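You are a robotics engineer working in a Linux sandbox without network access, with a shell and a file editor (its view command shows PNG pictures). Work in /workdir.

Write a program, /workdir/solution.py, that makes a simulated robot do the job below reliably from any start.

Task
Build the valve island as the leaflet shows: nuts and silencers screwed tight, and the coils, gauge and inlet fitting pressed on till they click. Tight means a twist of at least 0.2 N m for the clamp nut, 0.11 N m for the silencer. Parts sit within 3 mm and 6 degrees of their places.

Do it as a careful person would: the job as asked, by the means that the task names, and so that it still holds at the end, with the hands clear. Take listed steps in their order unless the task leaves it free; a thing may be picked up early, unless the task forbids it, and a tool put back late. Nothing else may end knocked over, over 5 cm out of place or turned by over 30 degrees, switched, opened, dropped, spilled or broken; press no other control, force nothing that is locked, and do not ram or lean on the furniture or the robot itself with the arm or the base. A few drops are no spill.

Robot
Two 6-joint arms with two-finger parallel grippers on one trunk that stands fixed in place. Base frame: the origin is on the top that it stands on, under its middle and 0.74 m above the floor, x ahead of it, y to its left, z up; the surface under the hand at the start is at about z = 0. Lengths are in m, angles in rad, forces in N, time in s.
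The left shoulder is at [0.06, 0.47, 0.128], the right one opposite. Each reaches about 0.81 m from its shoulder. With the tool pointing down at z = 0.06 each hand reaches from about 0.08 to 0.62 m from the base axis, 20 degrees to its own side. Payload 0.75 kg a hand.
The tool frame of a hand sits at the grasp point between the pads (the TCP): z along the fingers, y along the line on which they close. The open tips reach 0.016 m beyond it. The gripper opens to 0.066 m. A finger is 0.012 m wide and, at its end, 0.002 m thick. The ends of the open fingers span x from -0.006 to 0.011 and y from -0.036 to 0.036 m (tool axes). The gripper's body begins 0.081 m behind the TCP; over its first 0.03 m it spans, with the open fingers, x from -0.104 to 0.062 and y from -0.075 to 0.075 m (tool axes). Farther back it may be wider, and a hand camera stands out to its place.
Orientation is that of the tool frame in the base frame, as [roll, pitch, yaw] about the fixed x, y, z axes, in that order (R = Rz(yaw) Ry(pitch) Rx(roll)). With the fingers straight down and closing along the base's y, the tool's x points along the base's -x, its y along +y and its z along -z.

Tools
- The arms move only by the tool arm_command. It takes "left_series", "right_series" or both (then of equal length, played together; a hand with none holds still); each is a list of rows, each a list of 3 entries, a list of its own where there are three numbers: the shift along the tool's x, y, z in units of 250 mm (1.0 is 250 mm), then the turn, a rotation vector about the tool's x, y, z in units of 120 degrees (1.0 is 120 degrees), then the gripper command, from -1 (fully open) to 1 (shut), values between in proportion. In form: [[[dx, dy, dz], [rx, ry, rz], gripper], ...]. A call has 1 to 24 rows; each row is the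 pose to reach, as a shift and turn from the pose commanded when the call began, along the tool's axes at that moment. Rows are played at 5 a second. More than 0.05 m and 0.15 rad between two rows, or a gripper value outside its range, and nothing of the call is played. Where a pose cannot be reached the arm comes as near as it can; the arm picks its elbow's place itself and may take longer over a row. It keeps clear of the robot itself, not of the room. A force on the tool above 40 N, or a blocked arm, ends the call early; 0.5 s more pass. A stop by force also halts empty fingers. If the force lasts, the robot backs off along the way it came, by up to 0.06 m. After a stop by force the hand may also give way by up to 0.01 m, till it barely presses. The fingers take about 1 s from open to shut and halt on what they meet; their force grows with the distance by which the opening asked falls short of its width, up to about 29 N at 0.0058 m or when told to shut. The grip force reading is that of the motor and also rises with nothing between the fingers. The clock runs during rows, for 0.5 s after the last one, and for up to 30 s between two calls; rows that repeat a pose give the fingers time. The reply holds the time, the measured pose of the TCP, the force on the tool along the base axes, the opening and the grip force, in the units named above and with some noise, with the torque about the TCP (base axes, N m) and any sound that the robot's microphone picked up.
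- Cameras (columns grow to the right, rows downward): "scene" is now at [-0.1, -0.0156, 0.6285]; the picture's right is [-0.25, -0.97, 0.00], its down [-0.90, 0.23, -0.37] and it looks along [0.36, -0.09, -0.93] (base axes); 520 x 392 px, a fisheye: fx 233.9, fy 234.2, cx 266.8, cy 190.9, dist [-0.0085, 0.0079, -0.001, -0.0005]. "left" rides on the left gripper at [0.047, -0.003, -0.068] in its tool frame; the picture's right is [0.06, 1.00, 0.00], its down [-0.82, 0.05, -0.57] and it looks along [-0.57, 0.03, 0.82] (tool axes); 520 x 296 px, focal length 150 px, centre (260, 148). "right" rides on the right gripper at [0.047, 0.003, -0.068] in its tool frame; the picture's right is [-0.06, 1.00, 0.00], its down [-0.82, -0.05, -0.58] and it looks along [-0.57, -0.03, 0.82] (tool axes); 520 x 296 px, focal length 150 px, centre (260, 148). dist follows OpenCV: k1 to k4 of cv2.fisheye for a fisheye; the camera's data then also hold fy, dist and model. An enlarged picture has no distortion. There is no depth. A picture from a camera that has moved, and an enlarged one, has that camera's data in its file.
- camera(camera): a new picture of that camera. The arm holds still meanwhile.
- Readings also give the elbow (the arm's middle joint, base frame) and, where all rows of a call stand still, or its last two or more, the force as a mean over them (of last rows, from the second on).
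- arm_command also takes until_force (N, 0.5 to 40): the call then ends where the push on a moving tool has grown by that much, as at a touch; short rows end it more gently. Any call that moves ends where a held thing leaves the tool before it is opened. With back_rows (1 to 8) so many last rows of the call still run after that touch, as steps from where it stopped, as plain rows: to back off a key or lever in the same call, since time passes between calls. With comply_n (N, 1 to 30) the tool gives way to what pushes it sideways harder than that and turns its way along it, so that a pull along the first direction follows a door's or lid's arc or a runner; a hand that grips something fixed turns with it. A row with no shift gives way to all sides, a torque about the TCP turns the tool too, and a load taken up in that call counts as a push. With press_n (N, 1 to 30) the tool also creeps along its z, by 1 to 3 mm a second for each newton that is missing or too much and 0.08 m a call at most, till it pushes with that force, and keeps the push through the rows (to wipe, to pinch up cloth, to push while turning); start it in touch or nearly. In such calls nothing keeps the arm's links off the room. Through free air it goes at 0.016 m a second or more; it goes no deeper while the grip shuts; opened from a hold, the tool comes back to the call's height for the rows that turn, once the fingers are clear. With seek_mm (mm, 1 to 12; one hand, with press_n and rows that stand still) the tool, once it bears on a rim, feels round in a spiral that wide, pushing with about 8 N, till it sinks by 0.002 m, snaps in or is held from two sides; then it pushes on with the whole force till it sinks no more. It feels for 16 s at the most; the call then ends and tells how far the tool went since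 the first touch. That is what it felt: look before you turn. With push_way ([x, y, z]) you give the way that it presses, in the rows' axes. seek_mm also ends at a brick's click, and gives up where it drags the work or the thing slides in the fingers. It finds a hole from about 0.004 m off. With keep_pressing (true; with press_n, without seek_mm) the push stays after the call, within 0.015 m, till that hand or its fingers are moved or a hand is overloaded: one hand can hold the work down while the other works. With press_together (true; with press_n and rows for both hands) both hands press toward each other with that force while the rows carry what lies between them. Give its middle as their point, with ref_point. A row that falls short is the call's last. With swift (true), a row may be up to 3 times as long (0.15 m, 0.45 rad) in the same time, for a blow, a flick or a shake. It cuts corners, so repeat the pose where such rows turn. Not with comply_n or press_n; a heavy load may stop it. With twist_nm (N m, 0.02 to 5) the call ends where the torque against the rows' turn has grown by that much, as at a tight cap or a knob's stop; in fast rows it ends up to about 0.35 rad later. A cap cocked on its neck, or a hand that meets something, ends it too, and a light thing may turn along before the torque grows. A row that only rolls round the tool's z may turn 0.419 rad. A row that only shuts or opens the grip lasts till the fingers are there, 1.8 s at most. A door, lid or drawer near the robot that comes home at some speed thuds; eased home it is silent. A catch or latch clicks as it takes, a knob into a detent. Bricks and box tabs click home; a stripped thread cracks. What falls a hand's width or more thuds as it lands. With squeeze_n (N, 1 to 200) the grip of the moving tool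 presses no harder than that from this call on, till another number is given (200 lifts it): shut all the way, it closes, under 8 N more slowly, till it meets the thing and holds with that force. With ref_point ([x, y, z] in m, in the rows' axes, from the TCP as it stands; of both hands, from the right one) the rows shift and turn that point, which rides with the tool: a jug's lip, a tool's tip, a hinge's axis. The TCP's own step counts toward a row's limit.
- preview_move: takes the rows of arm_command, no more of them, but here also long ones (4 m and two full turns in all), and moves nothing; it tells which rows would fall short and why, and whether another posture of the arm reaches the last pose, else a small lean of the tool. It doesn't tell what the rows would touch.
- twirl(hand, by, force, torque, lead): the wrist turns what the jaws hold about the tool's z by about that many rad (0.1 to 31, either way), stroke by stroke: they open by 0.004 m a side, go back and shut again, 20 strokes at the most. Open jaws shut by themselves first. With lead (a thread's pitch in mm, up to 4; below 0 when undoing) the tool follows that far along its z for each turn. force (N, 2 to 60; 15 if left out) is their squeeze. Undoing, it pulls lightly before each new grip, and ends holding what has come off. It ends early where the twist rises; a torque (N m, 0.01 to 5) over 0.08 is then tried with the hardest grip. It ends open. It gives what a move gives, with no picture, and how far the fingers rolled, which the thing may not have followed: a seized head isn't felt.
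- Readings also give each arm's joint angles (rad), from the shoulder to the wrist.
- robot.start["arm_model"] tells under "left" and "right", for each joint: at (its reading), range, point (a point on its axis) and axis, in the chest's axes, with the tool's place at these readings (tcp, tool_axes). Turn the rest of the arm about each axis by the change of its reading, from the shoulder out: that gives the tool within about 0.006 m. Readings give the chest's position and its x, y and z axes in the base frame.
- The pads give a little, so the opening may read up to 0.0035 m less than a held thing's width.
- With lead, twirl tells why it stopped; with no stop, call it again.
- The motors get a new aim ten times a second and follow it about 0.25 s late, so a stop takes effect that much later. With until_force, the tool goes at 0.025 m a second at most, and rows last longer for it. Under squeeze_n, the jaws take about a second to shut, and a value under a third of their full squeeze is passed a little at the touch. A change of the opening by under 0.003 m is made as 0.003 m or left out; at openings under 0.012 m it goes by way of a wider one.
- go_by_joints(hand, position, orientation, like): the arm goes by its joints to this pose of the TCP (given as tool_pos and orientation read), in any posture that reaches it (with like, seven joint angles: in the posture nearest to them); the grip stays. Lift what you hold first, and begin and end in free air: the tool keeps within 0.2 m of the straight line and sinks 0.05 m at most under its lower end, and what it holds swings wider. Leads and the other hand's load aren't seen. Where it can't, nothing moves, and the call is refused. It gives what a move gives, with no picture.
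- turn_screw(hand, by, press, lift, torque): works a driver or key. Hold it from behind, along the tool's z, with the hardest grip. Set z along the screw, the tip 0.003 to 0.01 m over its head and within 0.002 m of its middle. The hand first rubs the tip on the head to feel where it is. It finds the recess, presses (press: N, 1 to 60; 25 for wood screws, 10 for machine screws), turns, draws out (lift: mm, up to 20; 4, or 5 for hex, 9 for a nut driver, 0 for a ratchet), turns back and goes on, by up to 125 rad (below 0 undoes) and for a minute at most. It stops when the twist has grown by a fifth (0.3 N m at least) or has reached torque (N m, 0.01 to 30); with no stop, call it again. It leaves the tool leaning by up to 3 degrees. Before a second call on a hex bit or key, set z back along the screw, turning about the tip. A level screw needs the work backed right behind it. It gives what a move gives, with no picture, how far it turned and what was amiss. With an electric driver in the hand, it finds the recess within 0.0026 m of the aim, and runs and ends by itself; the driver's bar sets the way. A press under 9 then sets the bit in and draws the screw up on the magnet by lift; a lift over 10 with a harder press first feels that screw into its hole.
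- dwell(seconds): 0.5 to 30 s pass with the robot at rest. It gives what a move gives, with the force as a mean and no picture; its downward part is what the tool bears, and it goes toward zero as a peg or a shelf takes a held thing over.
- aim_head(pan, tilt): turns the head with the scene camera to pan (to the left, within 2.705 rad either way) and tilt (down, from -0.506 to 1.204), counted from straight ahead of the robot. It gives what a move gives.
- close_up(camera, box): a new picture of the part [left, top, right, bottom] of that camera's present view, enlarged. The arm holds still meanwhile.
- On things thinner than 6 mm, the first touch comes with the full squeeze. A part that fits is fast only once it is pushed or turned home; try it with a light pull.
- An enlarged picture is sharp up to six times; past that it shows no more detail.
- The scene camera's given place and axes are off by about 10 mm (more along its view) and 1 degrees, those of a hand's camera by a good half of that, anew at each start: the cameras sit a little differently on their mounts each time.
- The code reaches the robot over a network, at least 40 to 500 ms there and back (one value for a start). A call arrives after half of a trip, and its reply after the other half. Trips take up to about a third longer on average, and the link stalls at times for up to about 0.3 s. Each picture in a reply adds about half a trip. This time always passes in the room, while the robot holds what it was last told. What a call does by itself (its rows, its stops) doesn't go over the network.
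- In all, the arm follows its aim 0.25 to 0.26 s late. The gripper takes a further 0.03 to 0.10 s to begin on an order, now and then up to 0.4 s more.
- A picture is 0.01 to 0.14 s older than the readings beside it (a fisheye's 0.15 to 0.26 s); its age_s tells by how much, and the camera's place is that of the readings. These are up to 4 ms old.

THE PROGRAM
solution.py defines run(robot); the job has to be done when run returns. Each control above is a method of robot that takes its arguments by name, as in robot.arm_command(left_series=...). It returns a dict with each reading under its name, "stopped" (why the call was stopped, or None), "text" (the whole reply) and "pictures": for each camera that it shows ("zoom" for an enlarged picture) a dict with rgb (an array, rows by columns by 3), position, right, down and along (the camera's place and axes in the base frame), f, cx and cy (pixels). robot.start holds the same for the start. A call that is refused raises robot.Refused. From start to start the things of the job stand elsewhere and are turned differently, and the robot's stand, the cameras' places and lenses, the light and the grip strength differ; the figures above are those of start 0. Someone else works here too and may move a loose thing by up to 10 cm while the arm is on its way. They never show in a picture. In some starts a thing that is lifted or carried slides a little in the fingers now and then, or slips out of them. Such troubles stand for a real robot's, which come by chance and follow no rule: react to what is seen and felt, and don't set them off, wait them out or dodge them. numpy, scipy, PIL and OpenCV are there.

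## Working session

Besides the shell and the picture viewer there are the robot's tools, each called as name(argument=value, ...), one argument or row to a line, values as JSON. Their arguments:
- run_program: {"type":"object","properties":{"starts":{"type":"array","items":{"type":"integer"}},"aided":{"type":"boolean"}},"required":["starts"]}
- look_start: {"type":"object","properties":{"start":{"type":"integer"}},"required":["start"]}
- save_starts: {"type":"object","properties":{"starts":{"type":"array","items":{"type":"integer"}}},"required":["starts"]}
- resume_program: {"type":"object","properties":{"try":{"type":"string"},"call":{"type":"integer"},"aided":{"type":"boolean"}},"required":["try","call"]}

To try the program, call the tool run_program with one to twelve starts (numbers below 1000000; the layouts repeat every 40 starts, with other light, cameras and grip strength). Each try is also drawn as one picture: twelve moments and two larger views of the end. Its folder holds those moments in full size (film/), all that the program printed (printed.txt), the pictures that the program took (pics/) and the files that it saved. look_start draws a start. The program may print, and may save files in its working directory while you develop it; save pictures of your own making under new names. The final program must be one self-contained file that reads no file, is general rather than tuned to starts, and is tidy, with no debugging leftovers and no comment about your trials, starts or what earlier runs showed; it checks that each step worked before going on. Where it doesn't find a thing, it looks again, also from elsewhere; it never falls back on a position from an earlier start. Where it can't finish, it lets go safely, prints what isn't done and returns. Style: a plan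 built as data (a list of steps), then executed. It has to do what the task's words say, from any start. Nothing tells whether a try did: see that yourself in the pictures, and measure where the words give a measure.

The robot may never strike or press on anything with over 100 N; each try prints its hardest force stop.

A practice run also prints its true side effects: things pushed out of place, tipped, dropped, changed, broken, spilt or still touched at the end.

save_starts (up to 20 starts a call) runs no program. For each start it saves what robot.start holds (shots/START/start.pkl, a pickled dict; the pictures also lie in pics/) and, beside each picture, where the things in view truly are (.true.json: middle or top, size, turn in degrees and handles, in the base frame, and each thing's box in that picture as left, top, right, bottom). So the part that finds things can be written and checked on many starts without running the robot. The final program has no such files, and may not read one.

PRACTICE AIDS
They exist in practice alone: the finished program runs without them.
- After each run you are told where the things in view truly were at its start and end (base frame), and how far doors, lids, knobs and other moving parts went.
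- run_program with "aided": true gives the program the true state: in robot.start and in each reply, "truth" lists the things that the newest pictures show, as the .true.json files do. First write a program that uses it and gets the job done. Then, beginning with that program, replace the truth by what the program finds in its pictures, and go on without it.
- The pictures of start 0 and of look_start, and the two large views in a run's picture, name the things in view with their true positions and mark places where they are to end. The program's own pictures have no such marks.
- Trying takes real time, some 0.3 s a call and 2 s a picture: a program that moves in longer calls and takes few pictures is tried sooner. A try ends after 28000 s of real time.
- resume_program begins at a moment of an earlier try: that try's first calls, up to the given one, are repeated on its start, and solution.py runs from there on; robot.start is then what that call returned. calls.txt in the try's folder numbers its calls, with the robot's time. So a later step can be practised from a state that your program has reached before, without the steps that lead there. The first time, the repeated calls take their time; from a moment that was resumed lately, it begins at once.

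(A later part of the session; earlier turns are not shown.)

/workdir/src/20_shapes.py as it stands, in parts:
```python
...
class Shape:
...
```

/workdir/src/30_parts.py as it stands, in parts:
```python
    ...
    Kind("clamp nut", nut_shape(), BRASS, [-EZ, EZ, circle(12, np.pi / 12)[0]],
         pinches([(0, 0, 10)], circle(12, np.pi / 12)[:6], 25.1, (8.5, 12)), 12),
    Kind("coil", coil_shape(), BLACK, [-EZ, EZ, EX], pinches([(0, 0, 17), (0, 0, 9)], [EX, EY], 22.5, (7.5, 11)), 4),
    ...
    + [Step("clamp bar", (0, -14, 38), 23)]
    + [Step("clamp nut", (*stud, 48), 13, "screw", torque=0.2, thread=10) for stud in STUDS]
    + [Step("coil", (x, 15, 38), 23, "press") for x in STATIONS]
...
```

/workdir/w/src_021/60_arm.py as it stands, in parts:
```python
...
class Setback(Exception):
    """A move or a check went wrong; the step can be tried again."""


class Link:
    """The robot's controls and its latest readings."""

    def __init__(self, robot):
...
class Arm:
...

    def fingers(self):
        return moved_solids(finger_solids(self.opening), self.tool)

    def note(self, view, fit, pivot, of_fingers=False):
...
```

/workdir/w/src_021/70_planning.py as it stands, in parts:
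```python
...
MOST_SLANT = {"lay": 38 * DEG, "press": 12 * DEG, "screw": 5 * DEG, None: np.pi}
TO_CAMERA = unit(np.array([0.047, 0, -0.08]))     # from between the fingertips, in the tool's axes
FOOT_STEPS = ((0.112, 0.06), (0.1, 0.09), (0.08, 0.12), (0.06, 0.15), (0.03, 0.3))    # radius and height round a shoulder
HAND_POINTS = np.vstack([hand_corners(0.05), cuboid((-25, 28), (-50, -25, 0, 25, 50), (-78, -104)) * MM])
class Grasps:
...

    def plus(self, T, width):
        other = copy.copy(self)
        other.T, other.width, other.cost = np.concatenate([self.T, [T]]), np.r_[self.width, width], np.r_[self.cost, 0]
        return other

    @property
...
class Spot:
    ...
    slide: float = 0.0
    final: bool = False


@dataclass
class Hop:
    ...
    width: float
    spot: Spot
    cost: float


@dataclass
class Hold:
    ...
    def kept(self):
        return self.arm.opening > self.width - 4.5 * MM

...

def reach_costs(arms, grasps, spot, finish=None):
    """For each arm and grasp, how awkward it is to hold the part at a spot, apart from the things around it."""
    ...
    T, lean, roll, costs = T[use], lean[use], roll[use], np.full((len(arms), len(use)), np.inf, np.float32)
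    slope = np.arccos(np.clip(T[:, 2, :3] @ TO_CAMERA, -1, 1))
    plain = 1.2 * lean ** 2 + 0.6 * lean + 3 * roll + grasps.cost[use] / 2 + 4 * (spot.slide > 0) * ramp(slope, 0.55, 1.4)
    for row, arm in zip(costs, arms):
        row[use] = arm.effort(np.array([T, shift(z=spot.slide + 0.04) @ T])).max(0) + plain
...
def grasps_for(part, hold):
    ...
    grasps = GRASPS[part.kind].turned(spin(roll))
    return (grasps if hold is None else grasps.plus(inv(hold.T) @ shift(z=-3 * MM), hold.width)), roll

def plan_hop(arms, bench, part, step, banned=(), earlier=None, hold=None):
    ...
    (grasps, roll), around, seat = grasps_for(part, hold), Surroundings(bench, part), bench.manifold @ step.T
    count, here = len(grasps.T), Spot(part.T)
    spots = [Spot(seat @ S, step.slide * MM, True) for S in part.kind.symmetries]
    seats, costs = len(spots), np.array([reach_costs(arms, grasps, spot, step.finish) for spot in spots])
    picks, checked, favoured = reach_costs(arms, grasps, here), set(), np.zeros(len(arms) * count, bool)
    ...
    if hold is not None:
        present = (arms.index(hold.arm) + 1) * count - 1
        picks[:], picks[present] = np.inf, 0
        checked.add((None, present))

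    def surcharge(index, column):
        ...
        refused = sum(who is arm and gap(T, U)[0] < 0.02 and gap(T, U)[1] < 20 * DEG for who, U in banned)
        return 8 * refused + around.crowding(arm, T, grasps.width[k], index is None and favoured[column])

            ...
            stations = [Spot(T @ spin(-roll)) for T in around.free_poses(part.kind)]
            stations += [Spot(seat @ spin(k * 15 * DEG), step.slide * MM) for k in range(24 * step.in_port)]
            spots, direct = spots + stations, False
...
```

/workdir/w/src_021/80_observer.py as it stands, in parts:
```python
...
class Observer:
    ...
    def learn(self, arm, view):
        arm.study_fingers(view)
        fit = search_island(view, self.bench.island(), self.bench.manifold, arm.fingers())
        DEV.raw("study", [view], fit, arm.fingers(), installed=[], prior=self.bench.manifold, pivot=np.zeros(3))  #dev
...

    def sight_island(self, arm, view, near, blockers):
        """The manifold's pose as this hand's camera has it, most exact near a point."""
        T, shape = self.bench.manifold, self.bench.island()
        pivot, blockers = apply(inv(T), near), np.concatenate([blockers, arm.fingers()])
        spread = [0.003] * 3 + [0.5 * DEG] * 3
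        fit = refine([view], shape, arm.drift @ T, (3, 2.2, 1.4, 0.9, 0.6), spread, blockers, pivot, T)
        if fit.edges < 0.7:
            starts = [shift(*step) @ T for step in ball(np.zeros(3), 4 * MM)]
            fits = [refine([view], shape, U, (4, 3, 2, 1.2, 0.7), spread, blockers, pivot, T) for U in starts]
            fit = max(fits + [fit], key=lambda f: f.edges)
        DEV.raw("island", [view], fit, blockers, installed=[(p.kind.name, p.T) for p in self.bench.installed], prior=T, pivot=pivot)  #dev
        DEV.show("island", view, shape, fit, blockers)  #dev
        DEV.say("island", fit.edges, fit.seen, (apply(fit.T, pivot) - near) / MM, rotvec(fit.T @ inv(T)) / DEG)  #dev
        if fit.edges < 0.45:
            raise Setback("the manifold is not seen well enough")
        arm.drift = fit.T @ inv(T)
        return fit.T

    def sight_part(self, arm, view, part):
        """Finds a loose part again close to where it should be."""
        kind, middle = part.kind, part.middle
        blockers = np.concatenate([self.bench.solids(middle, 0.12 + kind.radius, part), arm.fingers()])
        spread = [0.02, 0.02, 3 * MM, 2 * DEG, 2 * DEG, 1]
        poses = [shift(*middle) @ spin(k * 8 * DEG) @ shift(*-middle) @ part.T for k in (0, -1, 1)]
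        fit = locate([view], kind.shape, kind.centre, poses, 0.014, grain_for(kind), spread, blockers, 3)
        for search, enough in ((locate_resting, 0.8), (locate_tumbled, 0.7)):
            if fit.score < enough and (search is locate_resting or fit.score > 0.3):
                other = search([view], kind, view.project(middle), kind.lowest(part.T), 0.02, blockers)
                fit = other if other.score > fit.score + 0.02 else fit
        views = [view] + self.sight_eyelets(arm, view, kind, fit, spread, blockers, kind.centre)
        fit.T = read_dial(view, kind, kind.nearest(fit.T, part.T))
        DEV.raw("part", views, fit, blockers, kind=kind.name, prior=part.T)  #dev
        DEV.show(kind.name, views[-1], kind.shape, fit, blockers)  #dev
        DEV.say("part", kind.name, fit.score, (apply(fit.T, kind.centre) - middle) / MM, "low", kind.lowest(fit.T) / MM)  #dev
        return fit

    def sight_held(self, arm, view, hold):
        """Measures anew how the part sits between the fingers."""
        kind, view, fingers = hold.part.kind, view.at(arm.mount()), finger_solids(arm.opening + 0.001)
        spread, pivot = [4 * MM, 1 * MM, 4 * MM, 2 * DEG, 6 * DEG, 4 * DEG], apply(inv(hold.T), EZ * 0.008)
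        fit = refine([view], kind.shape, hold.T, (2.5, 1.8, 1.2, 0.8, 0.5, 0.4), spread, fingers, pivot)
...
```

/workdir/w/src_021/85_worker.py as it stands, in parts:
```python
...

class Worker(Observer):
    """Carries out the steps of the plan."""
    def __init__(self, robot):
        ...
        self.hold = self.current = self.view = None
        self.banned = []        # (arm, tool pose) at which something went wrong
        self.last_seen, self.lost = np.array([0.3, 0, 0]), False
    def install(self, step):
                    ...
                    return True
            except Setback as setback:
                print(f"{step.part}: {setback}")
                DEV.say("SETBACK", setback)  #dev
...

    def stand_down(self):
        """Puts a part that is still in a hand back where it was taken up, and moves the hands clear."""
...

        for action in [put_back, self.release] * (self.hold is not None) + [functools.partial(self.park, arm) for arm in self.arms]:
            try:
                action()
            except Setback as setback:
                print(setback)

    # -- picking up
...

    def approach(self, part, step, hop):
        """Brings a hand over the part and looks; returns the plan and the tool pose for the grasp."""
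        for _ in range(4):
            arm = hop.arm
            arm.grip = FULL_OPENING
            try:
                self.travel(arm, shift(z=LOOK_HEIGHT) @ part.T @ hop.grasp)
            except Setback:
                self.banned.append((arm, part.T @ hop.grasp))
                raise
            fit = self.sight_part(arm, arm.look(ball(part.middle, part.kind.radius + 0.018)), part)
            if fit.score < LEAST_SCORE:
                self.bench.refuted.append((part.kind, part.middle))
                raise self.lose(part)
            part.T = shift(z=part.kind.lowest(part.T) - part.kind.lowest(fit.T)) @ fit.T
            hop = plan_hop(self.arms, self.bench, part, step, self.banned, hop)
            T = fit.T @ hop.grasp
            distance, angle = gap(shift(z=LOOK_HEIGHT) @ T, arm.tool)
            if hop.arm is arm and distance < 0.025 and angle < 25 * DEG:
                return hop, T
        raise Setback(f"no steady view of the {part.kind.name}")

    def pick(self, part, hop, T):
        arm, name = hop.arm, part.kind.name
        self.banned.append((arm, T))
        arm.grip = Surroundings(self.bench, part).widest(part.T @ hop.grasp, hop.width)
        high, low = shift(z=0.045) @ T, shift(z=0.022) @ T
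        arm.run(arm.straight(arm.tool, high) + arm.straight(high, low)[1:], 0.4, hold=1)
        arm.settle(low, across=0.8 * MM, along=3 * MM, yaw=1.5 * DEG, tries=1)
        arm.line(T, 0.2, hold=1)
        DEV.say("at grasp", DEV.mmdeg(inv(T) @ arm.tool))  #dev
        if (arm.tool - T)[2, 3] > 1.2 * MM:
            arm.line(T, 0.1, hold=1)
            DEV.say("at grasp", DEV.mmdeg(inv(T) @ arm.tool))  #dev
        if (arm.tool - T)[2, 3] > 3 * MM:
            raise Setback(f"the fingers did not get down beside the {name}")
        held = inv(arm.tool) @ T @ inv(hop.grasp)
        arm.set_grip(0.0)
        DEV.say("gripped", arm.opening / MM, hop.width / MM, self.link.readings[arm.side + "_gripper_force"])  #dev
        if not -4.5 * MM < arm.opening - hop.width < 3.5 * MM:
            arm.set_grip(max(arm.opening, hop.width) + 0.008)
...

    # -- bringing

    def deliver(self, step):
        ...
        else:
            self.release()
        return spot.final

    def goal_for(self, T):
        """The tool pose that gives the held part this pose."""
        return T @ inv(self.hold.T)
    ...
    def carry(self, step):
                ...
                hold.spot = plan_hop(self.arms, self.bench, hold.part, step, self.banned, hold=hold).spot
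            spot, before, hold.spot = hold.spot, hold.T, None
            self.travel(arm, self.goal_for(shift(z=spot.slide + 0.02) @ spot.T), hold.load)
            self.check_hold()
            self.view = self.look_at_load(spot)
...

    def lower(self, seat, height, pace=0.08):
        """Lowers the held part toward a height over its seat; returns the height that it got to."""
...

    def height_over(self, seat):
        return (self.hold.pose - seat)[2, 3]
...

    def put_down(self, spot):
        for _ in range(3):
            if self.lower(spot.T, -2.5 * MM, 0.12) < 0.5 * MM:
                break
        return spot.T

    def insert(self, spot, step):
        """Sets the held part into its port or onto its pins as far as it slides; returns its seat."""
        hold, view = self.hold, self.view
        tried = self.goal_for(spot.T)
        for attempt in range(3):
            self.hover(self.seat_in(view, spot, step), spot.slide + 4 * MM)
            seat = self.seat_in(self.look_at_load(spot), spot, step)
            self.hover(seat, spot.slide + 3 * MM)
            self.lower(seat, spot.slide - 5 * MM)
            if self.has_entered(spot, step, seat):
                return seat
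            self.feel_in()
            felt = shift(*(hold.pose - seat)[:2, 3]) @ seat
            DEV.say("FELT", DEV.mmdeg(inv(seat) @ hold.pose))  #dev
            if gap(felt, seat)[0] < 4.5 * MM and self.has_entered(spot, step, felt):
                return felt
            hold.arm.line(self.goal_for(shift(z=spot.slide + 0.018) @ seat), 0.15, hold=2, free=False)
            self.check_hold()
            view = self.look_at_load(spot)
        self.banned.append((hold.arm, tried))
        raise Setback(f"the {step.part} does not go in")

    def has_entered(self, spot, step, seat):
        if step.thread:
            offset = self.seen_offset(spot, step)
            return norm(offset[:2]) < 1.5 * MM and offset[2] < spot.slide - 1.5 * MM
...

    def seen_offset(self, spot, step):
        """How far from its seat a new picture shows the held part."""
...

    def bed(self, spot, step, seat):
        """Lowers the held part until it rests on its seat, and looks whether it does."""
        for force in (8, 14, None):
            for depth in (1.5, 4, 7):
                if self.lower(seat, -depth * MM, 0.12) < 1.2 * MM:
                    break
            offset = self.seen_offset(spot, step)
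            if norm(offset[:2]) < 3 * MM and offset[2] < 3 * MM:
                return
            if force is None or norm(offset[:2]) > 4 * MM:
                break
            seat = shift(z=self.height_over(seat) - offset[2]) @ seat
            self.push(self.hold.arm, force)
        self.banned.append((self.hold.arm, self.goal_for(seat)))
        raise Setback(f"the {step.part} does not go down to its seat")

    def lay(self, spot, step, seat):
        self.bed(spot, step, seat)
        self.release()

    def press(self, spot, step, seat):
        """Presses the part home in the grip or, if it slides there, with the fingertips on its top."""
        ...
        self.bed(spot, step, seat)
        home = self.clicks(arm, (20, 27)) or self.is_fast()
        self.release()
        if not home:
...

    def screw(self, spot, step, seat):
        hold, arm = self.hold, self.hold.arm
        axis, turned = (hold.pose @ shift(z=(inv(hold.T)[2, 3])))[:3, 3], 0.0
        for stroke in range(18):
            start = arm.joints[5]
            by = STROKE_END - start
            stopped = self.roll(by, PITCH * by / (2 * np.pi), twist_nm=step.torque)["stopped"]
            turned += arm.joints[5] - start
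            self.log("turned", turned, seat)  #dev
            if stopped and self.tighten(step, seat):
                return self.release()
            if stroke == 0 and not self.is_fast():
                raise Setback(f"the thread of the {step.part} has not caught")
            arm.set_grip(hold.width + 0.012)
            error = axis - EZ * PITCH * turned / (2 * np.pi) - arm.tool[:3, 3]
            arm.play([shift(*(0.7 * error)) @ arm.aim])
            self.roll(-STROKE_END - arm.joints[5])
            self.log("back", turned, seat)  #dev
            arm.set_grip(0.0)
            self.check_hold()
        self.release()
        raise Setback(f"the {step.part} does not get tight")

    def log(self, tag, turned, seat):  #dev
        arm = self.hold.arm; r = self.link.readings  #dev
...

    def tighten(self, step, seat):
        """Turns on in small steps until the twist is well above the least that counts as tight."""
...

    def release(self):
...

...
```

```bash
cd /workdir; sed -n '/^class Fit/,$p' src/40_vision.py | head -290; grep -n "^def \|^class \|^[A-Z_]* *=" src/10_geometry.py src/20_shapes.py
```

```text
class Fit:
    T: np.ndarray
    score: float
    edges: float = 0.0
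    seen: float = 0.0                       # the length of edge in sight, mm
    information: np.ndarray = field(default=None, repr=False)


def refine(views, shape, T, reaches, spread=LOOSE, blockers=NO_SOLIDS, pivot=None, expected=None):
    """Moves a shape until its edges lie on those of the pictures, which share one camera pose.

    reaches are search widths in mm; spread tells how far the pose may stray from the expected one,
    along and about the axes in which the camera's pose is given; pivot is a point of the shape.
    """
    pivot = shape.edge[:, :3].mean(0) if pivot is None else pivot
    expected = T if expected is None else expected
    stiffness, information = np.diag(1 / np.asarray(spread) ** 2), np.zeros((6, 6))
    if shape.rolls:
        across = np.eye(3) - np.outer(T[:3, 2], T[:3, 2])
        stiffness[3:, 3:] = across @ stiffness[3:, 3:] @ across + 20 * np.eye(3)
    for stage, reach in enumerate(reaches):
        if stage in (0, 2):
            edges, skin = visible(shape, T, views[0], blockers)
        matches, middle = [], apply(T, pivot)
        for view in views:
            view = view.coarse(middle, reach * MM / 3.5)
            scale = view.scale(middle) * MM
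            matches.append((view, max(1.5, reach * scale), np.hypot(0.4, 0.12 * scale), match_edges(view, T, edges, max(1.5, reach * scale))))
        for tightness in (0.6, 0.45, 0.33):
            middle = apply(T, pivot)
            information, pull = np.zeros((6, 6)), np.zeros(6)
            for view, width, noise, (used, target, normal, _, strength) in matches:
                points = apply(T, used[:, :3])
                local = (points - view.eye) @ view.T[:3, :3]
                depth = np.maximum(local[:, 2:], 5e-3)
                error = ((view.project(points) - target) * normal).sum(1)
                way = np.c_[normal, -(normal * local[:, :2]).sum(1) / depth[:, 0]] * view.f / depth @ view.T[:3, :3].T
                J = np.c_[way, np.cross(points - middle, way)]
                weight = strength * used[:, 9] / 6 / noise ** 2 / (1 + (error / max(1.5 * noise, tightness * width)) ** 2) ** 2
                information += J.T * weight @ J
                pull += J.T @ (weight * error)
            stray = np.r_[middle - apply(expected, pivot), rotvec(T[:3, :3] @ expected[:3, :3].T)]
            step = -np.linalg.solve(information + stiffness, pull + stiffness @ stray)
            T = shift(*(middle + step[:3])) @ pose(rot(step[3:])) @ shift(*-middle) @ T
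    fit = judge(views[-1], T, edges, skin, apply(T, pivot))
    fit.score *= 0.5 + 0.5 * ramp(fit.seen, 15, 70)
    fit.information = information
    return fit


def judge(view, T, edges, skin, middle):
    """How well a picture bears out a pose, by edges, by colour and by the lack of that colour all round."""
    view = view.coarse(middle, 0.35 * MM)
    slack = max(0.9, 0.45 * MM * view.scale(middle))
    used, uv, normal, offset, strength = match_edges(view, T, edges, 2 * slack)
    pixels = view.project(apply(T, skin[:, :3]))
    shown = view.shows(pixels)
    if len(used) < 8:
        return Fit(T, 0.0)
    sharp = np.average(strength * np.exp(-0.5 * (offset / slack) ** 2), weights=used[:, 9])
    colour = np.average(view.paint_at(skin[shown, 4], pixels[shown]), weights=skin[shown, 3]) if shown.any() else 0
    border = np.abs(used[:, 6:9]).sum(1) > 0
    spill = np.average(view.paint_at(used[:, 10], uv + 3 * slack * normal), weights=used[:, 9] * border + 1e-9)
    return Fit(T, 0.6 * sharp + 0.4 * colour - 0.15 * spill, sharp, used[:, 9].sum())


def sweep(view, shape, poses, middle, reach, grain, blockers=NO_SOLIDS, best=5):
    """Slides each pose across the line of sight; returns the best as (score, pose, new line of sight)."""
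    radius = max(np.linalg.norm(apply(poses[0], shape.edge[:, :3]) - middle, axis=1).max(), 0.01)
    steps = int(np.ceil(reach / grain))
    half = int(1.15 * radius / grain) + 4
    small = view.facing(middle, grain, half + steps)
    maps = np.concatenate([small.edge_maps(), small.paints]).astype(np.float32)
    windows = np.lib.stride_tricks.sliding_window_view(maps, (2 * steps + 1,) * 2, (1, 2))
    found = []
    for T in poses:
        edges, skin = visible(shape, T, view, blockers, most=130)
        if len(edges) < 10 or not len(skin):
            continue
        uv, normal, border, _ = trace(small, T, edges)
        way = np.rint(np.arctan2(normal[:, 1], normal[:, 0]) * 8 / np.pi) % 8
        layers = np.r_[way, 8 + skin[:, 4], 8 + edges[border, 10]].astype(int)
        pixels = np.vstack([uv, small.project(apply(T, skin[:, :3])), (uv + 2.5 * normal)[border]])
        x, y = np.clip(np.rint(pixels - steps), 0, 2 * half).astype(int).T
        weights = np.concatenate([k * w / (w.sum() + 1e-9) for k, w in ((0.6, edges[:, 9]), (0.4, skin[:, 3]), (-0.15, edges[border, 9]))])
        scores = np.tensordot(weights.astype(np.float32), windows[layers, y, x], 1)
        row, column = np.unravel_index(scores.argmax(), scores.shape)
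        found.append((scores.max(), T, small.ray((column + half, row + half))))
    return sorted(found, key=lambda item: -item[0])[:best]


ON_SUPPORT = np.array([0.05, 0.05, 2 * MM, 1.2 * DEG, 1.2 * DEG, 1.0])
LEANING = np.array([0.05, 0.05, 4 * MM, 12 * DEG, 12 * DEG, 1.0])


def locate(views, shape, pivot, poses, reach, grain, spread=ON_SUPPORT, blockers=NO_SOLIDS, best=5, finest=0.6, level=EZ):
    """The best fit among poses that may each be off by the reach, within the plane whose normal is level."""
    middle = np.mean([apply(T, pivot) for T in poses], 0)
    fits, eye = [Fit(poses[0], 0.0)], views[0].eye
    for _, T, ray in sweep(views[0], shape, poses, middle, reach, grain, blockers, best):
        was = apply(T, pivot)
        ray = swing(unit(middle - eye), unit(ray)) @ (was - eye)
        move = eye + ray * ((was - eye) @ level) / (ray @ level + 1e-9) - was
        if norm(move) < 4 * reach + 0.01:
            reaches = np.geomspace(3 * grain / MM, finest, 4)
            fits.append(refine(views[-1:], shape, shift(*move) @ T, reaches, spread, blockers, pivot))
    if shape.rolls and len(fits) > 1:
        T = max(fits, key=lambda fit: fit.score).T
        fits += [refine(views[-1:], shape, T @ spin(k * 15 * DEG), reaches[1:], spread, blockers, pivot) for k in (-1, 1, 2)]
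    return max(fits, key=lambda fit: fit.score)


def resting_poses(kind, view, pixel, floor, grain, rests):
    """Every way a part may rest on a level support with its middle at the pixel."""
    poses = []
    for down in rests:
        upright = abs(down[2]) > 0.999
        period = 2 * np.pi / (kind.turns if upright else 1 + kind.flips)
        count = max(1, int(np.ceil(period * kind.radius / (4.5 * grain))))
        height = apply(kind.resting(down, 0, (0, 0, floor)), kind.centre)[2]
        spot = view.hit(pixel, height) * (1, 1, 0) + EZ * floor
        poses += [kind.resting(down, period * k / count, spot) for k in range(count)]
    return poses


def grain_for(kind):
    return max(0.9 * MM, kind.radius / 32)


def locate_resting(views, kind, pixel, floor, reach, blockers, finest=0.6):
    """The best fit of a part near the pixel; the way it usually rests is preferred a little."""
    grain, fits = grain_for(kind), []
    for rests, handicap in ((kind.rests[:1], 0.0), (kind.rests[1:], 0.05)):
        poses = resting_poses(kind, views[0], pixel, floor, grain, rests)
        fits.append(locate(views, kind.shape, kind.centre, poses, reach, grain, ON_SUPPORT, blockers, 3, finest))
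        fits[-1].score -= handicap
        if fits[0].score > 0.85:
            break
    return max(fits, key=lambda fit: fit.score)


def locate_tumbled(views, kind, pixel, floor, reach, blockers, finest=0.6):
    """The best fit of a part that may lean on something in any way."""
    k = np.arange(200 if kind.shape.rolls else 160) + 0.5
    z, around = 1 - 2 * k / len(k), k * np.pi * (3 - np.sqrt(5))
    directions = np.c_[np.sqrt(1 - z * z) * np.cos(around), np.sqrt(1 - z * z) * np.sin(around), z]
    if kind.shape.rolls:
        axes = [swing(EZ, direction) for direction in directions]
    else:
        sector = (around % (2 * np.pi) < 2 * np.pi / kind.turns + 0.2) & ((z < 0.1) | (not kind.flips))
        axes = [rot(EZ * yaw) @ swing(down, -EZ) for down in directions[sector] for yaw in np.arange(20) * 18 * DEG]
    poses = []
    for R in axes:
        height = floor - ((kind.corners - kind.centre) @ R[2]).min()
        poses.append(pose(R, views[0].hit(pixel, height) - R @ kind.centre))
    fit = locate(views, kind.shape, kind.centre, poses, reach, 1.3 * grain_for(kind), LEANING, blockers, 10, finest)
    fit.score -= 0.05
    return fit


def search_island(view, shape, expected, blockers):
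    """Finds the manifold in a wide picture although the camera's pose may be off by some degrees."""
    small, steps, found = view.halved(), 16, []
    maps = np.pad(small.edge_maps(), ((0, 0), (steps, steps), (steps, steps)))
    windows = np.lib.stride_tricks.sliding_window_view(maps, (2 * steps + 1,) * 2, (1, 2))
    for rise, yaw in itertools.product(np.linspace(-0.02, 0.02, 5), np.linspace(-4.5, 4.5, 7) * DEG):
        T = shift(z=rise) @ expected @ spin(yaw)
        uv, normal, _, shown = trace(small, T, visible(shape, T, view, blockers, most=350)[0])
        if shown.any():
            way = np.rint(np.arctan2(normal[shown, 1], normal[shown, 0]) * 8 / np.pi).astype(int) % 8
            x, y = np.rint(uv[shown]).astype(int).T
            scores = windows[way, y, x].sum(0) / (len(x) + 20)
            offset = np.array(np.unravel_index(scores.argmax(), scores.shape))[::-1] - steps
            turn = swing(unit(small.ray(uv[shown].mean(0))), unit(small.ray(uv[shown].mean(0) + offset)))
            found.append((scores.max(), shift(*view.eye) @ pose(turn) @ shift(*-view.eye) @ T))

    def best(starts, reaches):
        return max((refine([view], shape, T, reaches, LOOSE, blockers, np.zeros(3)) for T in starts), key=lambda fit: fit.edges)

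    fit = best([expected] + [T for _, T in sorted(found, key=lambda item: -item[0])[:4]], (10, 7, 4.5, 3, 2, 1.3))
    for slides in (np.linspace(-0.024, 0.024, 9), np.linspace(-0.006, 0.006, 5)):
        fit = best([fit.T @ shift(x) for x in slides], (3.5, 3, 2.2, 1.6, 1.2, 1))
    return fit


def read_dial(view, kind, T):
    """The pose of a part, turned so that its x lies along its needle if it shows one."""
    if not kind.dial or unit(view.eye - apply(T, 2 * kind.centre)) @ T[:3, 2] < 0.4:
        return T
    spokes = circle(360)[:, None] * np.linspace(3.5, 9.5, 9)[:, None] * MM + kind.centre * 2
    uv = view.project(apply(T, spokes)).astype(np.float32)
    light = cv2.remap(view.tone, uv, None, cv2.INTER_LINEAR, borderMode=cv2.BORDER_REPLICATE).mean((1, 2))
    darkness = sum(np.roll(np.roll(light, 10) + np.roll(light, -10) - 2 * light, k) for k in (-2, -1, 0, 1, 2))
    return T @ spin(darkness.argmax() * DEG)
src/10_geometry.py:13:MM = 1e-3
src/10_geometry.py:14:DEG = np.pi / 180
src/10_geometry.py:20:def rot(vector):
src/10_geometry.py:24:def rotvec(R):
src/10_geometry.py:28:def pose(R=None, p=(0, 0, 0)):
src/10_geometry.py:36:def shift(x=0.0, y=0.0, z=0.0):
src/10_geometry.py:40:def spin(angle, axis=EZ):
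src/10_geometry.py:44:def inv(T):
src/10_geometry.py:48:def apply(T, points):
src/10_geometry.py:52:def twist(x):
src/10_geometry.py:56:def untwist(T):
src/10_geometry.py:60:def unit(v):
src/10_geometry.py:64:def norm(v):
src/10_geometry.py:68:def wrap(angle, period=2 * np.pi):
src/10_geometry.py:72:def gap(A, B):
src/10_geometry.py:77:def swing(a, b):
src/10_geometry.py:83:def pointing_down(yaw, lean=0.0):
src/10_geometry.py:91:JOINT_LOW = np.array([-3.054, -1.815, 0.035, -3.054, -1.833, -3.054])
src/10_geometry.py:92:JOINT_HIGH = np.array([3.054, 1.222, 3.107, 3.054, 2.199, 3.054])
src/10_geometry.py:93:TOOL_AXES = np.array([[0.0, 0, 1], [0, 1, 0], [-1, 0, 0]])
src/10_geometry.py:96:def forward(shoulder, q, full=False):
src/10_geometry.py:112:def inverse(shoulder, T):
src/20_shapes.py:5:FACES = 14
src/20_shapes.py:8:def circle(n, start=0.0):
src/20_shapes.py:13:def ball(centre, radius):
src/20_shapes.py:17:def table_of(*columns):
src/20_shapes.py:23:class Shape:
src/20_shapes.py:180:def mirrors_bench(paint, rise):
src/20_shapes.py:185:def moved_solids(solids, T):
src/20_shapes.py:190:def hidden(solids, eye, points, grow=-0.15 * MM):
src/20_shapes.py:201:def distance_to(solids, points):
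src/20_shapes.py:206:def mirrored(corners):
src/20_shapes.py:210:def cuboid(xs, ys, zs):
src/20_shapes.py:214:FINGER = np.array([(-1.5, 0, 15.6), (9, 0, 15.6), (-1.5, 2.3, 15.6), (9, 2.3, 15.6), (-28, 6, -50), (31, 6, -50),
src/20_shapes.py:216:PALM = [cuboid((-25, 28), (-76, 76), (-104, -78)), cuboid((-35, 35), (-35, 35), (-230, -100)),
src/20_shapes.py:218:FINGER_SHAPES = [Shape().hull(corners) for corners in mirrored(FINGER)]
src/20_shapes.py:219:PALM_SOLIDS = np.concatenate([Shape().hull(corners).solid for corners in PALM])
src/20_shapes.py:222:def finger_solids(opening):
src/20_shapes.py:226:def hand_pieces(opening):
src/20_shapes.py:230:def hand_corners(opening):
src/20_shapes.py:234:def finger_edges(opening):
```

```bash
cd /workdir; cp -r src w/src_022; cat > w/e22.py <<'EOF'
exec(open('/workdir/w/ed.py').read())
# ---- parts
sub('30_parts.py', '25.1, (8.5, 12)), 12)', '25.1, (11.5, 13)), 12)')
sub('30_parts.py', 'torque=0.2, thread=10)', 'torque=0.2, thread=6.5)')
# ---- planning
sub('70_planning.py', '''TO_CAMERA = unit(np.array([0.047, 0, -0.08]))     # from between the fingertips, in the tool's axes
''', '''HAND_CAMERA = pose(np.c_[EY, (-0.82, 0, -0.57), (-0.57, 0, 0.82)], (0.047, 0, -0.068))
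TO_CAMERA = unit(HAND_CAMERA[:3, 3] - EZ * 0.012)       # from between the fingertips
LANDMARKS = cuboid(np.linspace(-0.155, 0.155, 17), (-0.034, 0, 0.034), (0,))
FALLS = np.array([3, 9, 16]) * MM       # how far a part that sits badly in the hand may be let fall
''')
sub('70_planning.py', '''    def plus(self, T, width):
        other = copy.copy(self)
        other.T, other.width, other.cost = np.concatenate([self.T, [T]]), np.r_[self.width, width], np.r_[self.cost, 0]
        return other
''', '''    def plus(self, hold):
        """These grasps and the present hold, which comes once for each fall."""
        other = copy.copy(self)
        other.T = np.concatenate([self.T, [inv(hold.T) @ shift(z=-fall) for fall in FALLS]])
        other.width, other.cost = np.r_[self.width, [hold.width] * len(FALLS)], np.r_[self.cost, (FALLS / FALLS[0] - 1) ** 2]
        return other
''')
sub('70_planning.py', '''    final: bool = False

''', '''    final: bool = False
    landmarks: np.ndarray = None    # points of the manifold by which a camera finds it

''')
sub('70_planning.py', '''    spot: Spot

    @property
    def load''', '''    spot: Spot
    fast: bool = False      # it is fast on the manifold, so that it cannot be lifted

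    @property
    def load''')
sub('70_planning.py', 'return self.arm.opening > self.width - 4.5 * MM', 'return abs(self.arm.opening - self.width) < 4.5 * MM')
sub('70_planning.py', '''def reach_costs(''', '''def blindness(T, spot):
    """For tool poses at a spot on the manifold, how poor the camera's view of that place is."""
    local = np.einsum("nji,nmj->nmi", T[:, :3, :3], spot.landmarks - EZ * spot.slide - T[:, None, :3, 3])
    x, y, z = np.moveaxis(apply(inv(HAND_CAMERA), local), -1, 0)
    in_sight = (np.abs(x) < 1.6 * z) & (y > -0.95 * z) & (y < 0.33 * np.abs(x) - 0.15 * z)
    share = np.average(in_sight, 1, 1 / (0.04 + np.linalg.norm(spot.landmarks - spot.T[:3, 3], axis=1)) ** 2)
    slope = np.arccos(np.clip(T[:, 2, :3] @ TO_CAMERA, -1, 1))
    return 4 * ramp(slope, 0.55, 1.4) + 2.5 * ramp(share, 0.4, 0.1)


def reach_costs(''')
sub('70_planning.py', '''    slope = np.arccos(np.clip(T[:, 2, :3] @ TO_CAMERA, -1, 1))
    plain = 1.2 * lean ** 2 + 0.6 * lean + 3 * roll + grasps.cost[use] / 2 + 4 * (spot.slide > 0) * ramp(slope, 0.55, 1.4)
''', '''    plain = 1.2 * lean ** 2 + 0.6 * lean + 3 * roll + grasps.cost[use] / 2 + (blindness(T, spot) if spot.slide else 0)
''')
sub('70_planning.py', 'grasps.plus(inv(hold.T) @ shift(z=-3 * MM), hold.width))', 'grasps.plus(hold))')
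sub('70_planning.py', '''    count, here = len(grasps.T), Spot(part.T)
    spots = [Spot(seat @ S, step.slide * MM, True) for S in part.kind.symmetries]
''', '''    count, here, landmarks = len(grasps.T), Spot(part.T), apply(bench.manifold, LANDMARKS)
    spots = [Spot(seat @ S, step.slide * MM, True, landmarks) for S in part.kind.symmetries]
''')
sub('70_planning.py', '''        present = (arms.index(hold.arm) + 1) * count - 1
        picks[:], picks[present] = np.inf, 0
        checked.add((None, present))
''', '''        present = (arms.index(hold.arm) + 1) * count - 1 - np.arange(len(FALLS))
        picks[:], picks[present] = np.inf, 0
        checked.update((None, column) for column in present)
''')
sub('70_planning.py', 'return 8 * refused +', 'return 5 * refused +')
sub('70_planning.py', 'Spot(seat @ spin(k * 15 * DEG), step.slide * MM) for', 'Spot(seat @ spin(k * 15 * DEG), step.slide * MM, False, landmarks) for')
# ---- arm
sub('60_arm.py', '''    def fingers(self):
        return moved_solids(finger_solids(self.opening), self.tool)
''', '''    def fingers(self, view):
        """The fingers as pieces that hide things in one of this hand's pictures."""
        return moved_solids(finger_solids(self.opening), view.T @ inv(self.mount()))
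''')
sub('60_arm.py', '''    """A move or a check went wrong; the step can be tried again."""

''', '''    """A move or a check went wrong; the step can be tried again."""


TROUBLES = (Setback, ValueError, ArithmeticError, cv2.error)    # the last three come of pictures that make no sense

''')
# ---- observer
sub('80_observer.py', 'arm.fingers()', 'arm.fingers(view)', 0)
between('80_observer.py', '    def sight_island(', '    def sight_part(', '''    def sight_island(self, arm, view, near, blockers):
        """The manifold's pose as this hand's camera has it, most exact near a point."""
        T, shape = self.bench.manifold, self.bench.island()
        pivot, blockers = apply(inv(T), near), np.concatenate([blockers, arm.fingers(view)])
        spread, views = [0.003] * 3 + [0.5 * DEG] * 3, [view]
        fit = refine(views, shape, arm.drift @ T, (3, 2.2, 1.4, 0.9, 0.6), spread, blockers, pivot, T)
        if fit.seen < 600:
            views.append(arm.look().at(view.T))
            fit = refine(views, shape, arm.drift @ T, (4, 3, 2, 1.2, 0.7), spread, blockers, pivot, T)
        if fit.edges < 0.7:
            starts = [shift(*step) @ T for step in ball(np.zeros(3), 4 * MM)]
            fits = [refine(views, shape, U, (4, 3, 2, 1.2, 0.7), spread, blockers, pivot, T) for U in starts]
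            fit = max(fits + [fit], key=lambda f: f.edges)
        DEV.raw("island", views, fit, blockers, installed=[(p.kind.name, p.T) for p in self.bench.installed], prior=T, pivot=pivot)  #dev
        DEV.show("island", view, shape, fit, blockers)  #dev
        DEV.say("island", len(views), fit.edges, fit.seen, (apply(fit.T, pivot) - near) / MM, rotvec(fit.T @ inv(T)) / DEG)  #dev
        if fit.edges < 0.45 or fit.seen < 120:
            raise Setback("the manifold is not seen well enough")
        arm.drift = fit.T @ inv(T)
        return fit.T

    def sight_loose(self, arm, part, step):
        """Looks at a part and notes where it is; returns its pose as this hand's camera has it, or None if it is gone."""
        kind, seat = part.kind, self.bench.manifold @ step.T
        if norm(part.middle - apply(seat, kind.centre)) < step.slide * MM + 0.035:
            view = arm.look(ball(apply(seat, kind.centre), min(kind.radius, 0.06) + 0.035))
            self.sight_island(arm, view, seat[:3, 3], moved_solids(kind.shape.solid, seat))
            fit = self.sight_seated(arm, view.at(inv(arm.drift) @ view.T), part, step)
            if fit.score < LEAST_SCORE - 0.05:
                return None
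            part.T = fit.T
            return arm.drift @ fit.T
        fit = self.sight_part(arm, arm.look(ball(part.middle, kind.radius + 0.018)), part)
        if fit.score < LEAST_SCORE:
            self.bench.refuted.append((kind, part.middle))
            return None
        T = inv(self.sight_neighbours(arm, part, fit.T)) @ fit.T
        part.T = shift(z=kind.lowest(part.T) - kind.lowest(T)) @ T
        return fit.T

    def sight_seated(self, arm, view, part, step):
        """Finds a part on its seat or part way down to it, else anywhere close by."""
        kind, seat = part.kind, self.bench.manifold @ step.T
        blockers = np.concatenate([self.bench.solids(seat[:3, 3], 0.12 + kind.radius, part), arm.fingers(view)])
        turns = np.arange(3 if 4 < kind.turns < 24 else 1) * 2 * np.pi / kind.turns / 3
        spread = [0.5 * MM, 0.5 * MM, 2 * MM, 1.5 * DEG, 1.5 * DEG, 1 if kind.turns > 2 else 1.5 * DEG]
        fits = [refine([view], kind.shape, shift(z=height * MM) @ seat @ spin(turn), (2.2, 1.5, 1, 0.6), spread, blockers, kind.centre)
                for height in np.arange(0, step.slide + 1, 3.5) for turn in turns]
        fit = max(fits, key=lambda f: f.score)
        fit.T = read_dial(view, kind, fit.T)
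        DEV.raw("result", [view], fit, blockers, kind=kind.name, seat=step.T, prior=seat)  #dev
        DEV.show("seated", view, kind.shape, fit, blockers)  #dev
        DEV.say("seated", kind.name, fit.score, DEV.mmdeg(inv(seat) @ fit.T), np.round([f.score for f in fits], 2))  #dev
        if fit.score < 0.7:
            other = self.sight_part(arm, view, part)
            fit = other if other.score > fit.score + 0.06 else fit
        return fit

    def sight_neighbours(self, arm, part, seen):
        """How far off this hand's camera has the things that stand close to a part, which it sees at a pose."""
        kind, outline = part.kind, apply(part.T, part.kind.corners)
        things = self.bench.fixtures() + [(p.kind.shape, p.T) for p in self.bench.loose if p is not part]
        close = [(shape, T) for shape, T in things if distance_to(shape.solid, apply(inv(T), outline)).min() < 0.035]
        if not close:
            return np.eye(4)
        view, shape, spread = arm.look(), Shape.union(close), [0.008, 0.008, 0.004, DEG, DEG, 1.5 * DEG]
        blockers = np.concatenate([arm.fingers(view), moved_solids(kind.shape.solid, seen)])
        starts = [shift(*(apply(seen, kind.centre) - part.middle) * share) for share in (0, 1)]
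        fit = max((refine([view], shape, T, (5, 3.5, 2.5, 1.6, 1.1), spread, blockers, part.middle) for T in starts), key=lambda f: f.edges)
        DEV.show("near", view, shape, fit, blockers)  #dev
        DEV.say("neighbours", len(close), fit.edges, fit.seen, (apply(fit.T, part.middle) - part.middle) / MM, rotvec(fit.T) / DEG)  #dev
        return fit.T if fit.edges > 0.5 and fit.seen > 60 else np.eye(4)

''')
# ---- worker
between('85_worker.py', '        self.banned = []', '    def stand_down(', '''        self.attempt, self.banned = None, []    # the (arm, tool pose) that is being tried, and those that have failed
        self.last_seen, self.lost = np.array([0.3, 0, 0]), False

    def install(self, step):
        """Brings a part to its seat, by way of new holds where needed; tells whether it is installed."""
        self.banned, self.current = [], None
        for _ in range(MOST_TRIES):
            self.attempt = None
            try:
                if self.hold is None:
                    self.fetch(step)
                if self.deliver(step):
                    return True
            except TROUBLES as trouble:
                print(f"{step.part}: {trouble}")
                DEV.say("SETBACK", trouble if isinstance(trouble, Setback) else "CRASH " + traceback.format_exc())  #dev
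                self.recover(step)
        return False

    def recover(self, step):
        """Lets go of a part that is fast or has slipped and looks where it is, and lifts the hands off."""
        hold, actions = self.hold, []
        if self.attempt is not None and (hold is None or hold.kept):
            self.banned.append(self.attempt)
        if hold is not None and (hold.fast or not hold.kept):
            actions = [self.release, functools.partial(self.review, hold.arm, hold.part, step)]
        carry_on(actions + [functools.partial(self.lift_off, arm) for arm in self.arms])

    def lift_off(self, arm):
        if self.hold is None and arm.opening < 0.005:
            arm.set_grip(0.02)
        if arm.tool[2, 3] < TRAVEL_HEIGHT:
            arm.line(shift(z=0.04) @ arm.tool, 0.3, free=False)

    def review(self, arm, part, step):
        """Looks at a part that has left the hand at its seat; one that has left it elsewhere counts as lost."""
        arm.set_grip(FULL_OPENING)
        away = norm(part.middle - apply(self.bench.manifold @ step.T, part.kind.centre))
        if away > step.slide * MM + 0.035 or self.sight_loose(arm, part, step) is None:
            raise self.lose(part)

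    def lose(self, part):
        self.bench.loose.remove(part)
        self.last_seen, self.lost, self.attempt = part.middle, True, None
        return Setback(f"the {part.kind.name} is not where it was")

''')
sub('85_worker.py', '''        for action in [put_back, self.release] * (self.hold is not None) + [functools.partial(self.park, arm) for arm in self.arms]:
            try:
                action()
            except Setback as setback:
                print(setback)
''', '''        carry_on([put_back, self.release] * (self.hold is not None) + [functools.partial(self.park, arm) for arm in self.arms])
''')
sub('85_worker.py', '''class Worker(Observer):''', '''def carry_on(actions):
    """Does each action, whatever becomes of the ones before."""
    for action in actions:
        try:
            action()
        except TROUBLES as trouble:
            print(trouble)
            DEV.say("carry_on", trouble if isinstance(trouble, Setback) else "CRASH " + traceback.format_exc())  #dev


class Worker(Observer):''')
between('85_worker.py', '    def approach(', '    # -- bringing', '''    def approach(self, part, step, hop):
        """Brings a hand over the part and looks; returns the plan and the tool pose for the grasp."""
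        for look in range(4):
            arm, T = self.attempt = hop.arm, part.T @ hop.grasp
            arm.grip = FULL_OPENING
            self.travel(arm, shift(z=LOOK_HEIGHT) @ T)
            seen = self.sight_loose(arm, part, step)
            if seen is None:
                raise self.lose(part)
            hop = plan_hop(self.arms, self.bench, part, step, self.banned, hop)
            distance, angle = gap(shift(z=LOOK_HEIGHT) @ seen @ hop.grasp, arm.tool)
            if hop.arm is arm and distance < 0.03 and angle < 25 * DEG:
                self.attempt = arm, part.T @ hop.grasp
                return hop, seen @ hop.grasp
            self.banned += [self.attempt] * (look > 0)
        raise Setback(f"no steady view of the {part.kind.name}")

    def pick(self, part, hop, T):
        arm, name = hop.arm, part.kind.name
        arm.grip = Surroundings(self.bench, part).widest(part.T @ hop.grasp, hop.width)
        high, low = shift(z=0.045) @ T, shift(z=0.022) @ T
        arm.run(arm.straight(arm.tool, high) + arm.straight(high, low)[1:], 0.4, hold=1)
        arm.settle(low, across=0.8 * MM, along=3 * MM, yaw=1.5 * DEG, tries=1)
        arm.line(T, 0.2, hold=1)
        DEV.say("at grasp", DEV.mmdeg(inv(T) @ arm.tool), arm.force)  #dev
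        if not -1.5 * MM < (arm.tool - T)[2, 3] < 1.2 * MM and arm.force[2] < 12:
            arm.line(T, 0.1, hold=1)
            DEV.say("at grasp", DEV.mmdeg(inv(T) @ arm.tool), arm.force)  #dev
        if (arm.tool - T)[2, 3] > 3 * MM:
            raise Setback(f"the fingers did not get down beside the {name}")
        held = inv(arm.tool) @ T @ inv(hop.grasp)
        arm.set_grip(0.0)
        DEV.say("gripped", arm.opening / MM, hop.width / MM, self.link.readings[arm.side + "_gripper_force"])  #dev
        if not -4.5 * MM < arm.opening - hop.width < 3.5 * MM:
            arm.set_grip(max(arm.opening, hop.width) + 0.008)
            raise Setback(f"the fingers did not close on the {name}")
        held[1, 3] = inv(hop.grasp)[1, 3]
        self.bench.loose.remove(part)
        self.hold, self.attempt, self.link.sounds = Hold(arm, part, held, hop.width, hop.spot), None, ""

''')
sub('85_worker.py', '''        else:
            self.release()
        return spot.final
''', '''        else:
            self.release()
            hold.part.T = hold.part.T if spot.slide else spot.T
        return spot.final
''')
sub('85_worker.py', '''            spot, before, hold.spot = hold.spot, hold.T, None
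''', '''            spot, before, hold.spot = hold.spot, hold.T, None
            self.attempt = arm, self.goal_for(spot.T)
''')
between('85_worker.py', '    def lower(', '    def height_over(', '''    def lower(self, seat, height, stride=2.5 * MM):
        """Lowers the held part by steps toward a height over its seat, until it is borne; returns its height."""
        hold, arm = self.hold, self.hold.arm
        start, way = shift(*(seat - hold.pose)[:2, 3]) @ arm.tool, max(self.height_over(seat) - height, 0)
        for depth in np.linspace(0, way, int(np.ceil(way / stride)) + 1)[1:]:
            stopped = arm.line(shift(z=-depth) @ start, 0.08, hold=1, free=False)["stopped"]
            lag = (arm.tool - start)[2, 3] + depth
            DEV.say("lowered", lag / MM, DEV.mmdeg(inv(seat) @ hold.pose), arm.force)  #dev
            self.check_hold()
            if stopped or lag > 3.5 * MM or lag > 1.5 * MM and arm.force[2] > 5:
                break
        return self.height_over(seat)

''')
between('85_worker.py', '    def put_down(', '    def seen_offset(', '''    def put_down(self, spot):
        self.hold.arm.line(self.goal_for(shift(z=FALLS[-1] / 2) @ spot.T), 0.15, hold=1, free=False)
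        self.lower(spot.T, -6 * MM)
        return spot.T

    def insert(self, spot, step):
        """Sets the held part into its port or onto its pins as far as it slides; returns its seat."""
        hold, view = self.hold, self.view
        for _ in range(3):
            self.hover(self.seat_in(view, spot, step), spot.slide + 6.5 * MM)
            seat = self.seat_in(self.look_at_load(spot), spot, step)
            self.hover(seat, spot.slide + 4 * MM)
            if self.enters(spot, step, seat, 1.1 * MM):
                return seat
            self.feel_in()
            felt = shift(*(hold.pose - seat)[:2, 3]) @ seat
            DEV.say("FELT", DEV.mmdeg(inv(seat) @ hold.pose))  #dev
            if gap(felt, seat)[0] < 4.5 * MM and self.enters(spot, step, felt, 1.8 * MM):
                return felt
            hold.arm.line(self.goal_for(shift(z=spot.slide + 0.018) @ seat), 0.15, hold=2, free=False)
            self.check_hold()
            view = self.look_at_load(spot)
        raise Setback(f"the {step.part} does not go in")

    def enters(self, spot, step, seat, slack):
        """Lowers the part and tells whether it goes in: by its depth or, where a thread stops it early, by a look."""
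        if self.lower(seat, spot.slide - 8 * MM) < spot.slide - 4.5 * MM and not (step.thread and step.in_port):
            return True
        return step.thread > 0 and norm(self.seen_offset(spot, step)[:2]) < slack

''')
between('85_worker.py', '    def bed(', '    def press(', '''    def bed(self, spot, step, seat):
        """Lowers the held part until it is borne; returns how high over its seat a look then shows it."""
        self.lower(seat, 3 * MM, 6 * MM)
        self.lower(seat, -6 * MM)
        offset = self.seen_offset(spot, step)
        if norm(offset[:2]) > 3.5 * MM or offset[2] > spot.slide - 2 * MM:
            raise Setback(f"the {step.part} does not go down to its seat")
        return offset[2]

    def lay(self, spot, step, seat):
        height = self.bed(spot, step, seat)
        for force in (8, 14):
            if height > 3 * MM:
                self.push(self.hold.arm, force)
                height = self.seen_offset(spot, step)[2]
        self.release()

''')
sub('85_worker.py', '''        home = self.clicks(arm, (20, 27)) or self.is_fast()
''', '''        hold.fast = True
        home = self.clicks(arm, (20, 27)) or self.is_fast()
''')
between('85_worker.py', '    def screw(', '    def log(', '''    def screw(self, spot, step, seat):
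        """Turns the part stroke by stroke, with the hand following the thread down, until it is tight."""
        hold, arm = self.hold, self.hold.arm
        axis, turned = (hold.pose @ shift(z=(inv(hold.T)[2, 3])))[:3, 3], 0.0
        lowest = seat[2, 3] + spot.slide * step.in_port + FINGERTIPS[2] + 6 * MM
        for stroke in range(18):
            start = arm.joints[5]
            by = STROKE_END - start
            stopped = self.roll(by, PITCH * by / (2 * np.pi), twist_nm=step.torque)["stopped"]
            turned += arm.joints[5] - start
            self.log("turned", turned, seat)  #dev
            self.check_hold()
            if stopped and self.tighten(step, seat):
                return self.release()
            if not hold.fast and by > 1.5:
                if not self.is_fast():
                    raise Setback(f"the thread of the {step.part} has not caught")
                hold.fast = True
            arm.set_grip(hold.width + 0.012)
            height = max(axis[2] - PITCH * turned / (2 * np.pi), lowest)
            arm.play([shift(*(0.7 * (np.r_[axis[:2], height] - arm.tool[:3, 3]))) @ arm.aim])
            self.roll(-STROKE_END - arm.joints[5])
            self.log("back", turned, seat)  #dev
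            arm.set_grip(0.0)
            self.check_hold()
        raise Setback(f"the {step.part} does not get tight")

''')
between('85_worker.py', '    def release(', None, '''    def release(self):
        """Lets go and lifts the hand off."""
        hold, arm = self.hold, self.hold.arm
        hold.part.T, self.hold = hold.pose, None
        margin = Surroundings(self.bench).widest(arm.tool, hold.width) - hold.width
        self.bench.loose.append(hold.part)
        arm.set_grip(hold.width + min(margin, 0.012))
        arm.line(shift(z=0.055) @ arm.tool, 0.3, free=False)

    def confirm(self, arm, part, step):
        """Looks whether the part sits at its place, and books it as installed if so."""
        kind, seat = part.kind, self.bench.manifold @ step.T
        self.review(arm, part, step)
        offset = inv(seat) @ kind.nearest(part.T, seat)
        DEV.say("RESULT", step.part, DEV.mmdeg(shift(*-kind.centre) @ offset @ shift(*kind.centre)))  #dev
        error, slack = apply(offset, kind.centre) - kind.centre, 1 if step.finish == "lay" else 2
        angle = np.arccos(min(offset[2, 2], 1)) if step.thread else norm(rotvec(offset))
        if norm(error[:2]) > slack * 3 * MM or abs(error[2]) > slack * 3 * MM or angle > slack * 6 * DEG:
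            raise Setback(f"the {step.part} does not sit at its place")
        self.bench.loose.remove(part)
        self.bench.installed.append(Part(kind, step.T))
''')
sub('90_run.py', 'except Setback as setback:\n        print(setback)', 'except TROUBLES as trouble:\n        print(trouble)')
EOF
python3 w/e22.py && ./b.sh; cat w/ed.py; sed -n 40,62p src/10_geometry.py; cat w/p4.py | head -30
```

```text
2586 solution.py
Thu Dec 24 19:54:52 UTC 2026
def sub(path,a,b,cnt=1):
    path='/workdir/src/'+path; s=open(path).read(); assert a in s,(path,a); open(path,'w').write(s.replace(a,b) if cnt==0 else s.replace(a,b,cnt))
def between(path,a,b,new):
    path='/workdir/src/'+path; s=open(path).read(); i=s.index(a); j=s.index(b,i+1) if b else len(s); open(path,'w').write(s[:i]+new+s[j:])
def spin(angle, axis=EZ):
    return pose(rot(axis * angle))


def inv(T):
    return pose(T[:3, :3].T, -T[:3, :3].T @ T[:3, 3])


def apply(T, points):
    return np.asarray(points) @ T[:3, :3].T + T[:3, 3]


def twist(x):
    return pose(rot(x[3:]), x[:3])


def untwist(T):
    return np.r_[T[:3, 3], rotvec(T)]


def unit(v):
    return v / (np.linalg.norm(v, axis=-1, keepdims=True) + 1e-12)

exec(open('/workdir/w/sv.py').read())
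def ld(p):
    r=R(); r.start=dict(R.start); return DEV.load(r,p)
for n in sys.argv[1:]:
    w=ld(f'benches/{n}.pkl'); b=w.bench; print(n); t0=time.time()
    for st in PLAN:
        ps=sorted((p for p in b.loose if p.kind is st.kind),key=lambda p:p.middle@b.manifold[:3,0]); p=ps[0]
        try:
            for k in range(4):
                t=time.time(); DEV.echo=False; h=plan_hop(w.arms,b,p,st); c=h.cost; T=p.T@h.grasp
                if c>5 or k: print('  ',st.part,h.arm.side,round(c,1),'from',p.middle*1e3,'w',h.width*1e3,'lean %.0f'%(np.arccos(-T[2,2])/DEG),'own %.0f'%(own_room(T)*1e3),'slide' if h.spot.slide else 'table',h.spot.T[:3,3]*1e3,h.spot.T[2,2].round(1),'%.1fs'%(time.time()-t))
                p.T=h.spot.T
                if h.spot.final: break
        except Setback as e: print('  ',st.part,repr(e),mmdeg(p.T))
        b.loose.remove(p); b.installed.append(Part(p.kind,st.T))
    print('total',time.time()-t0)
```

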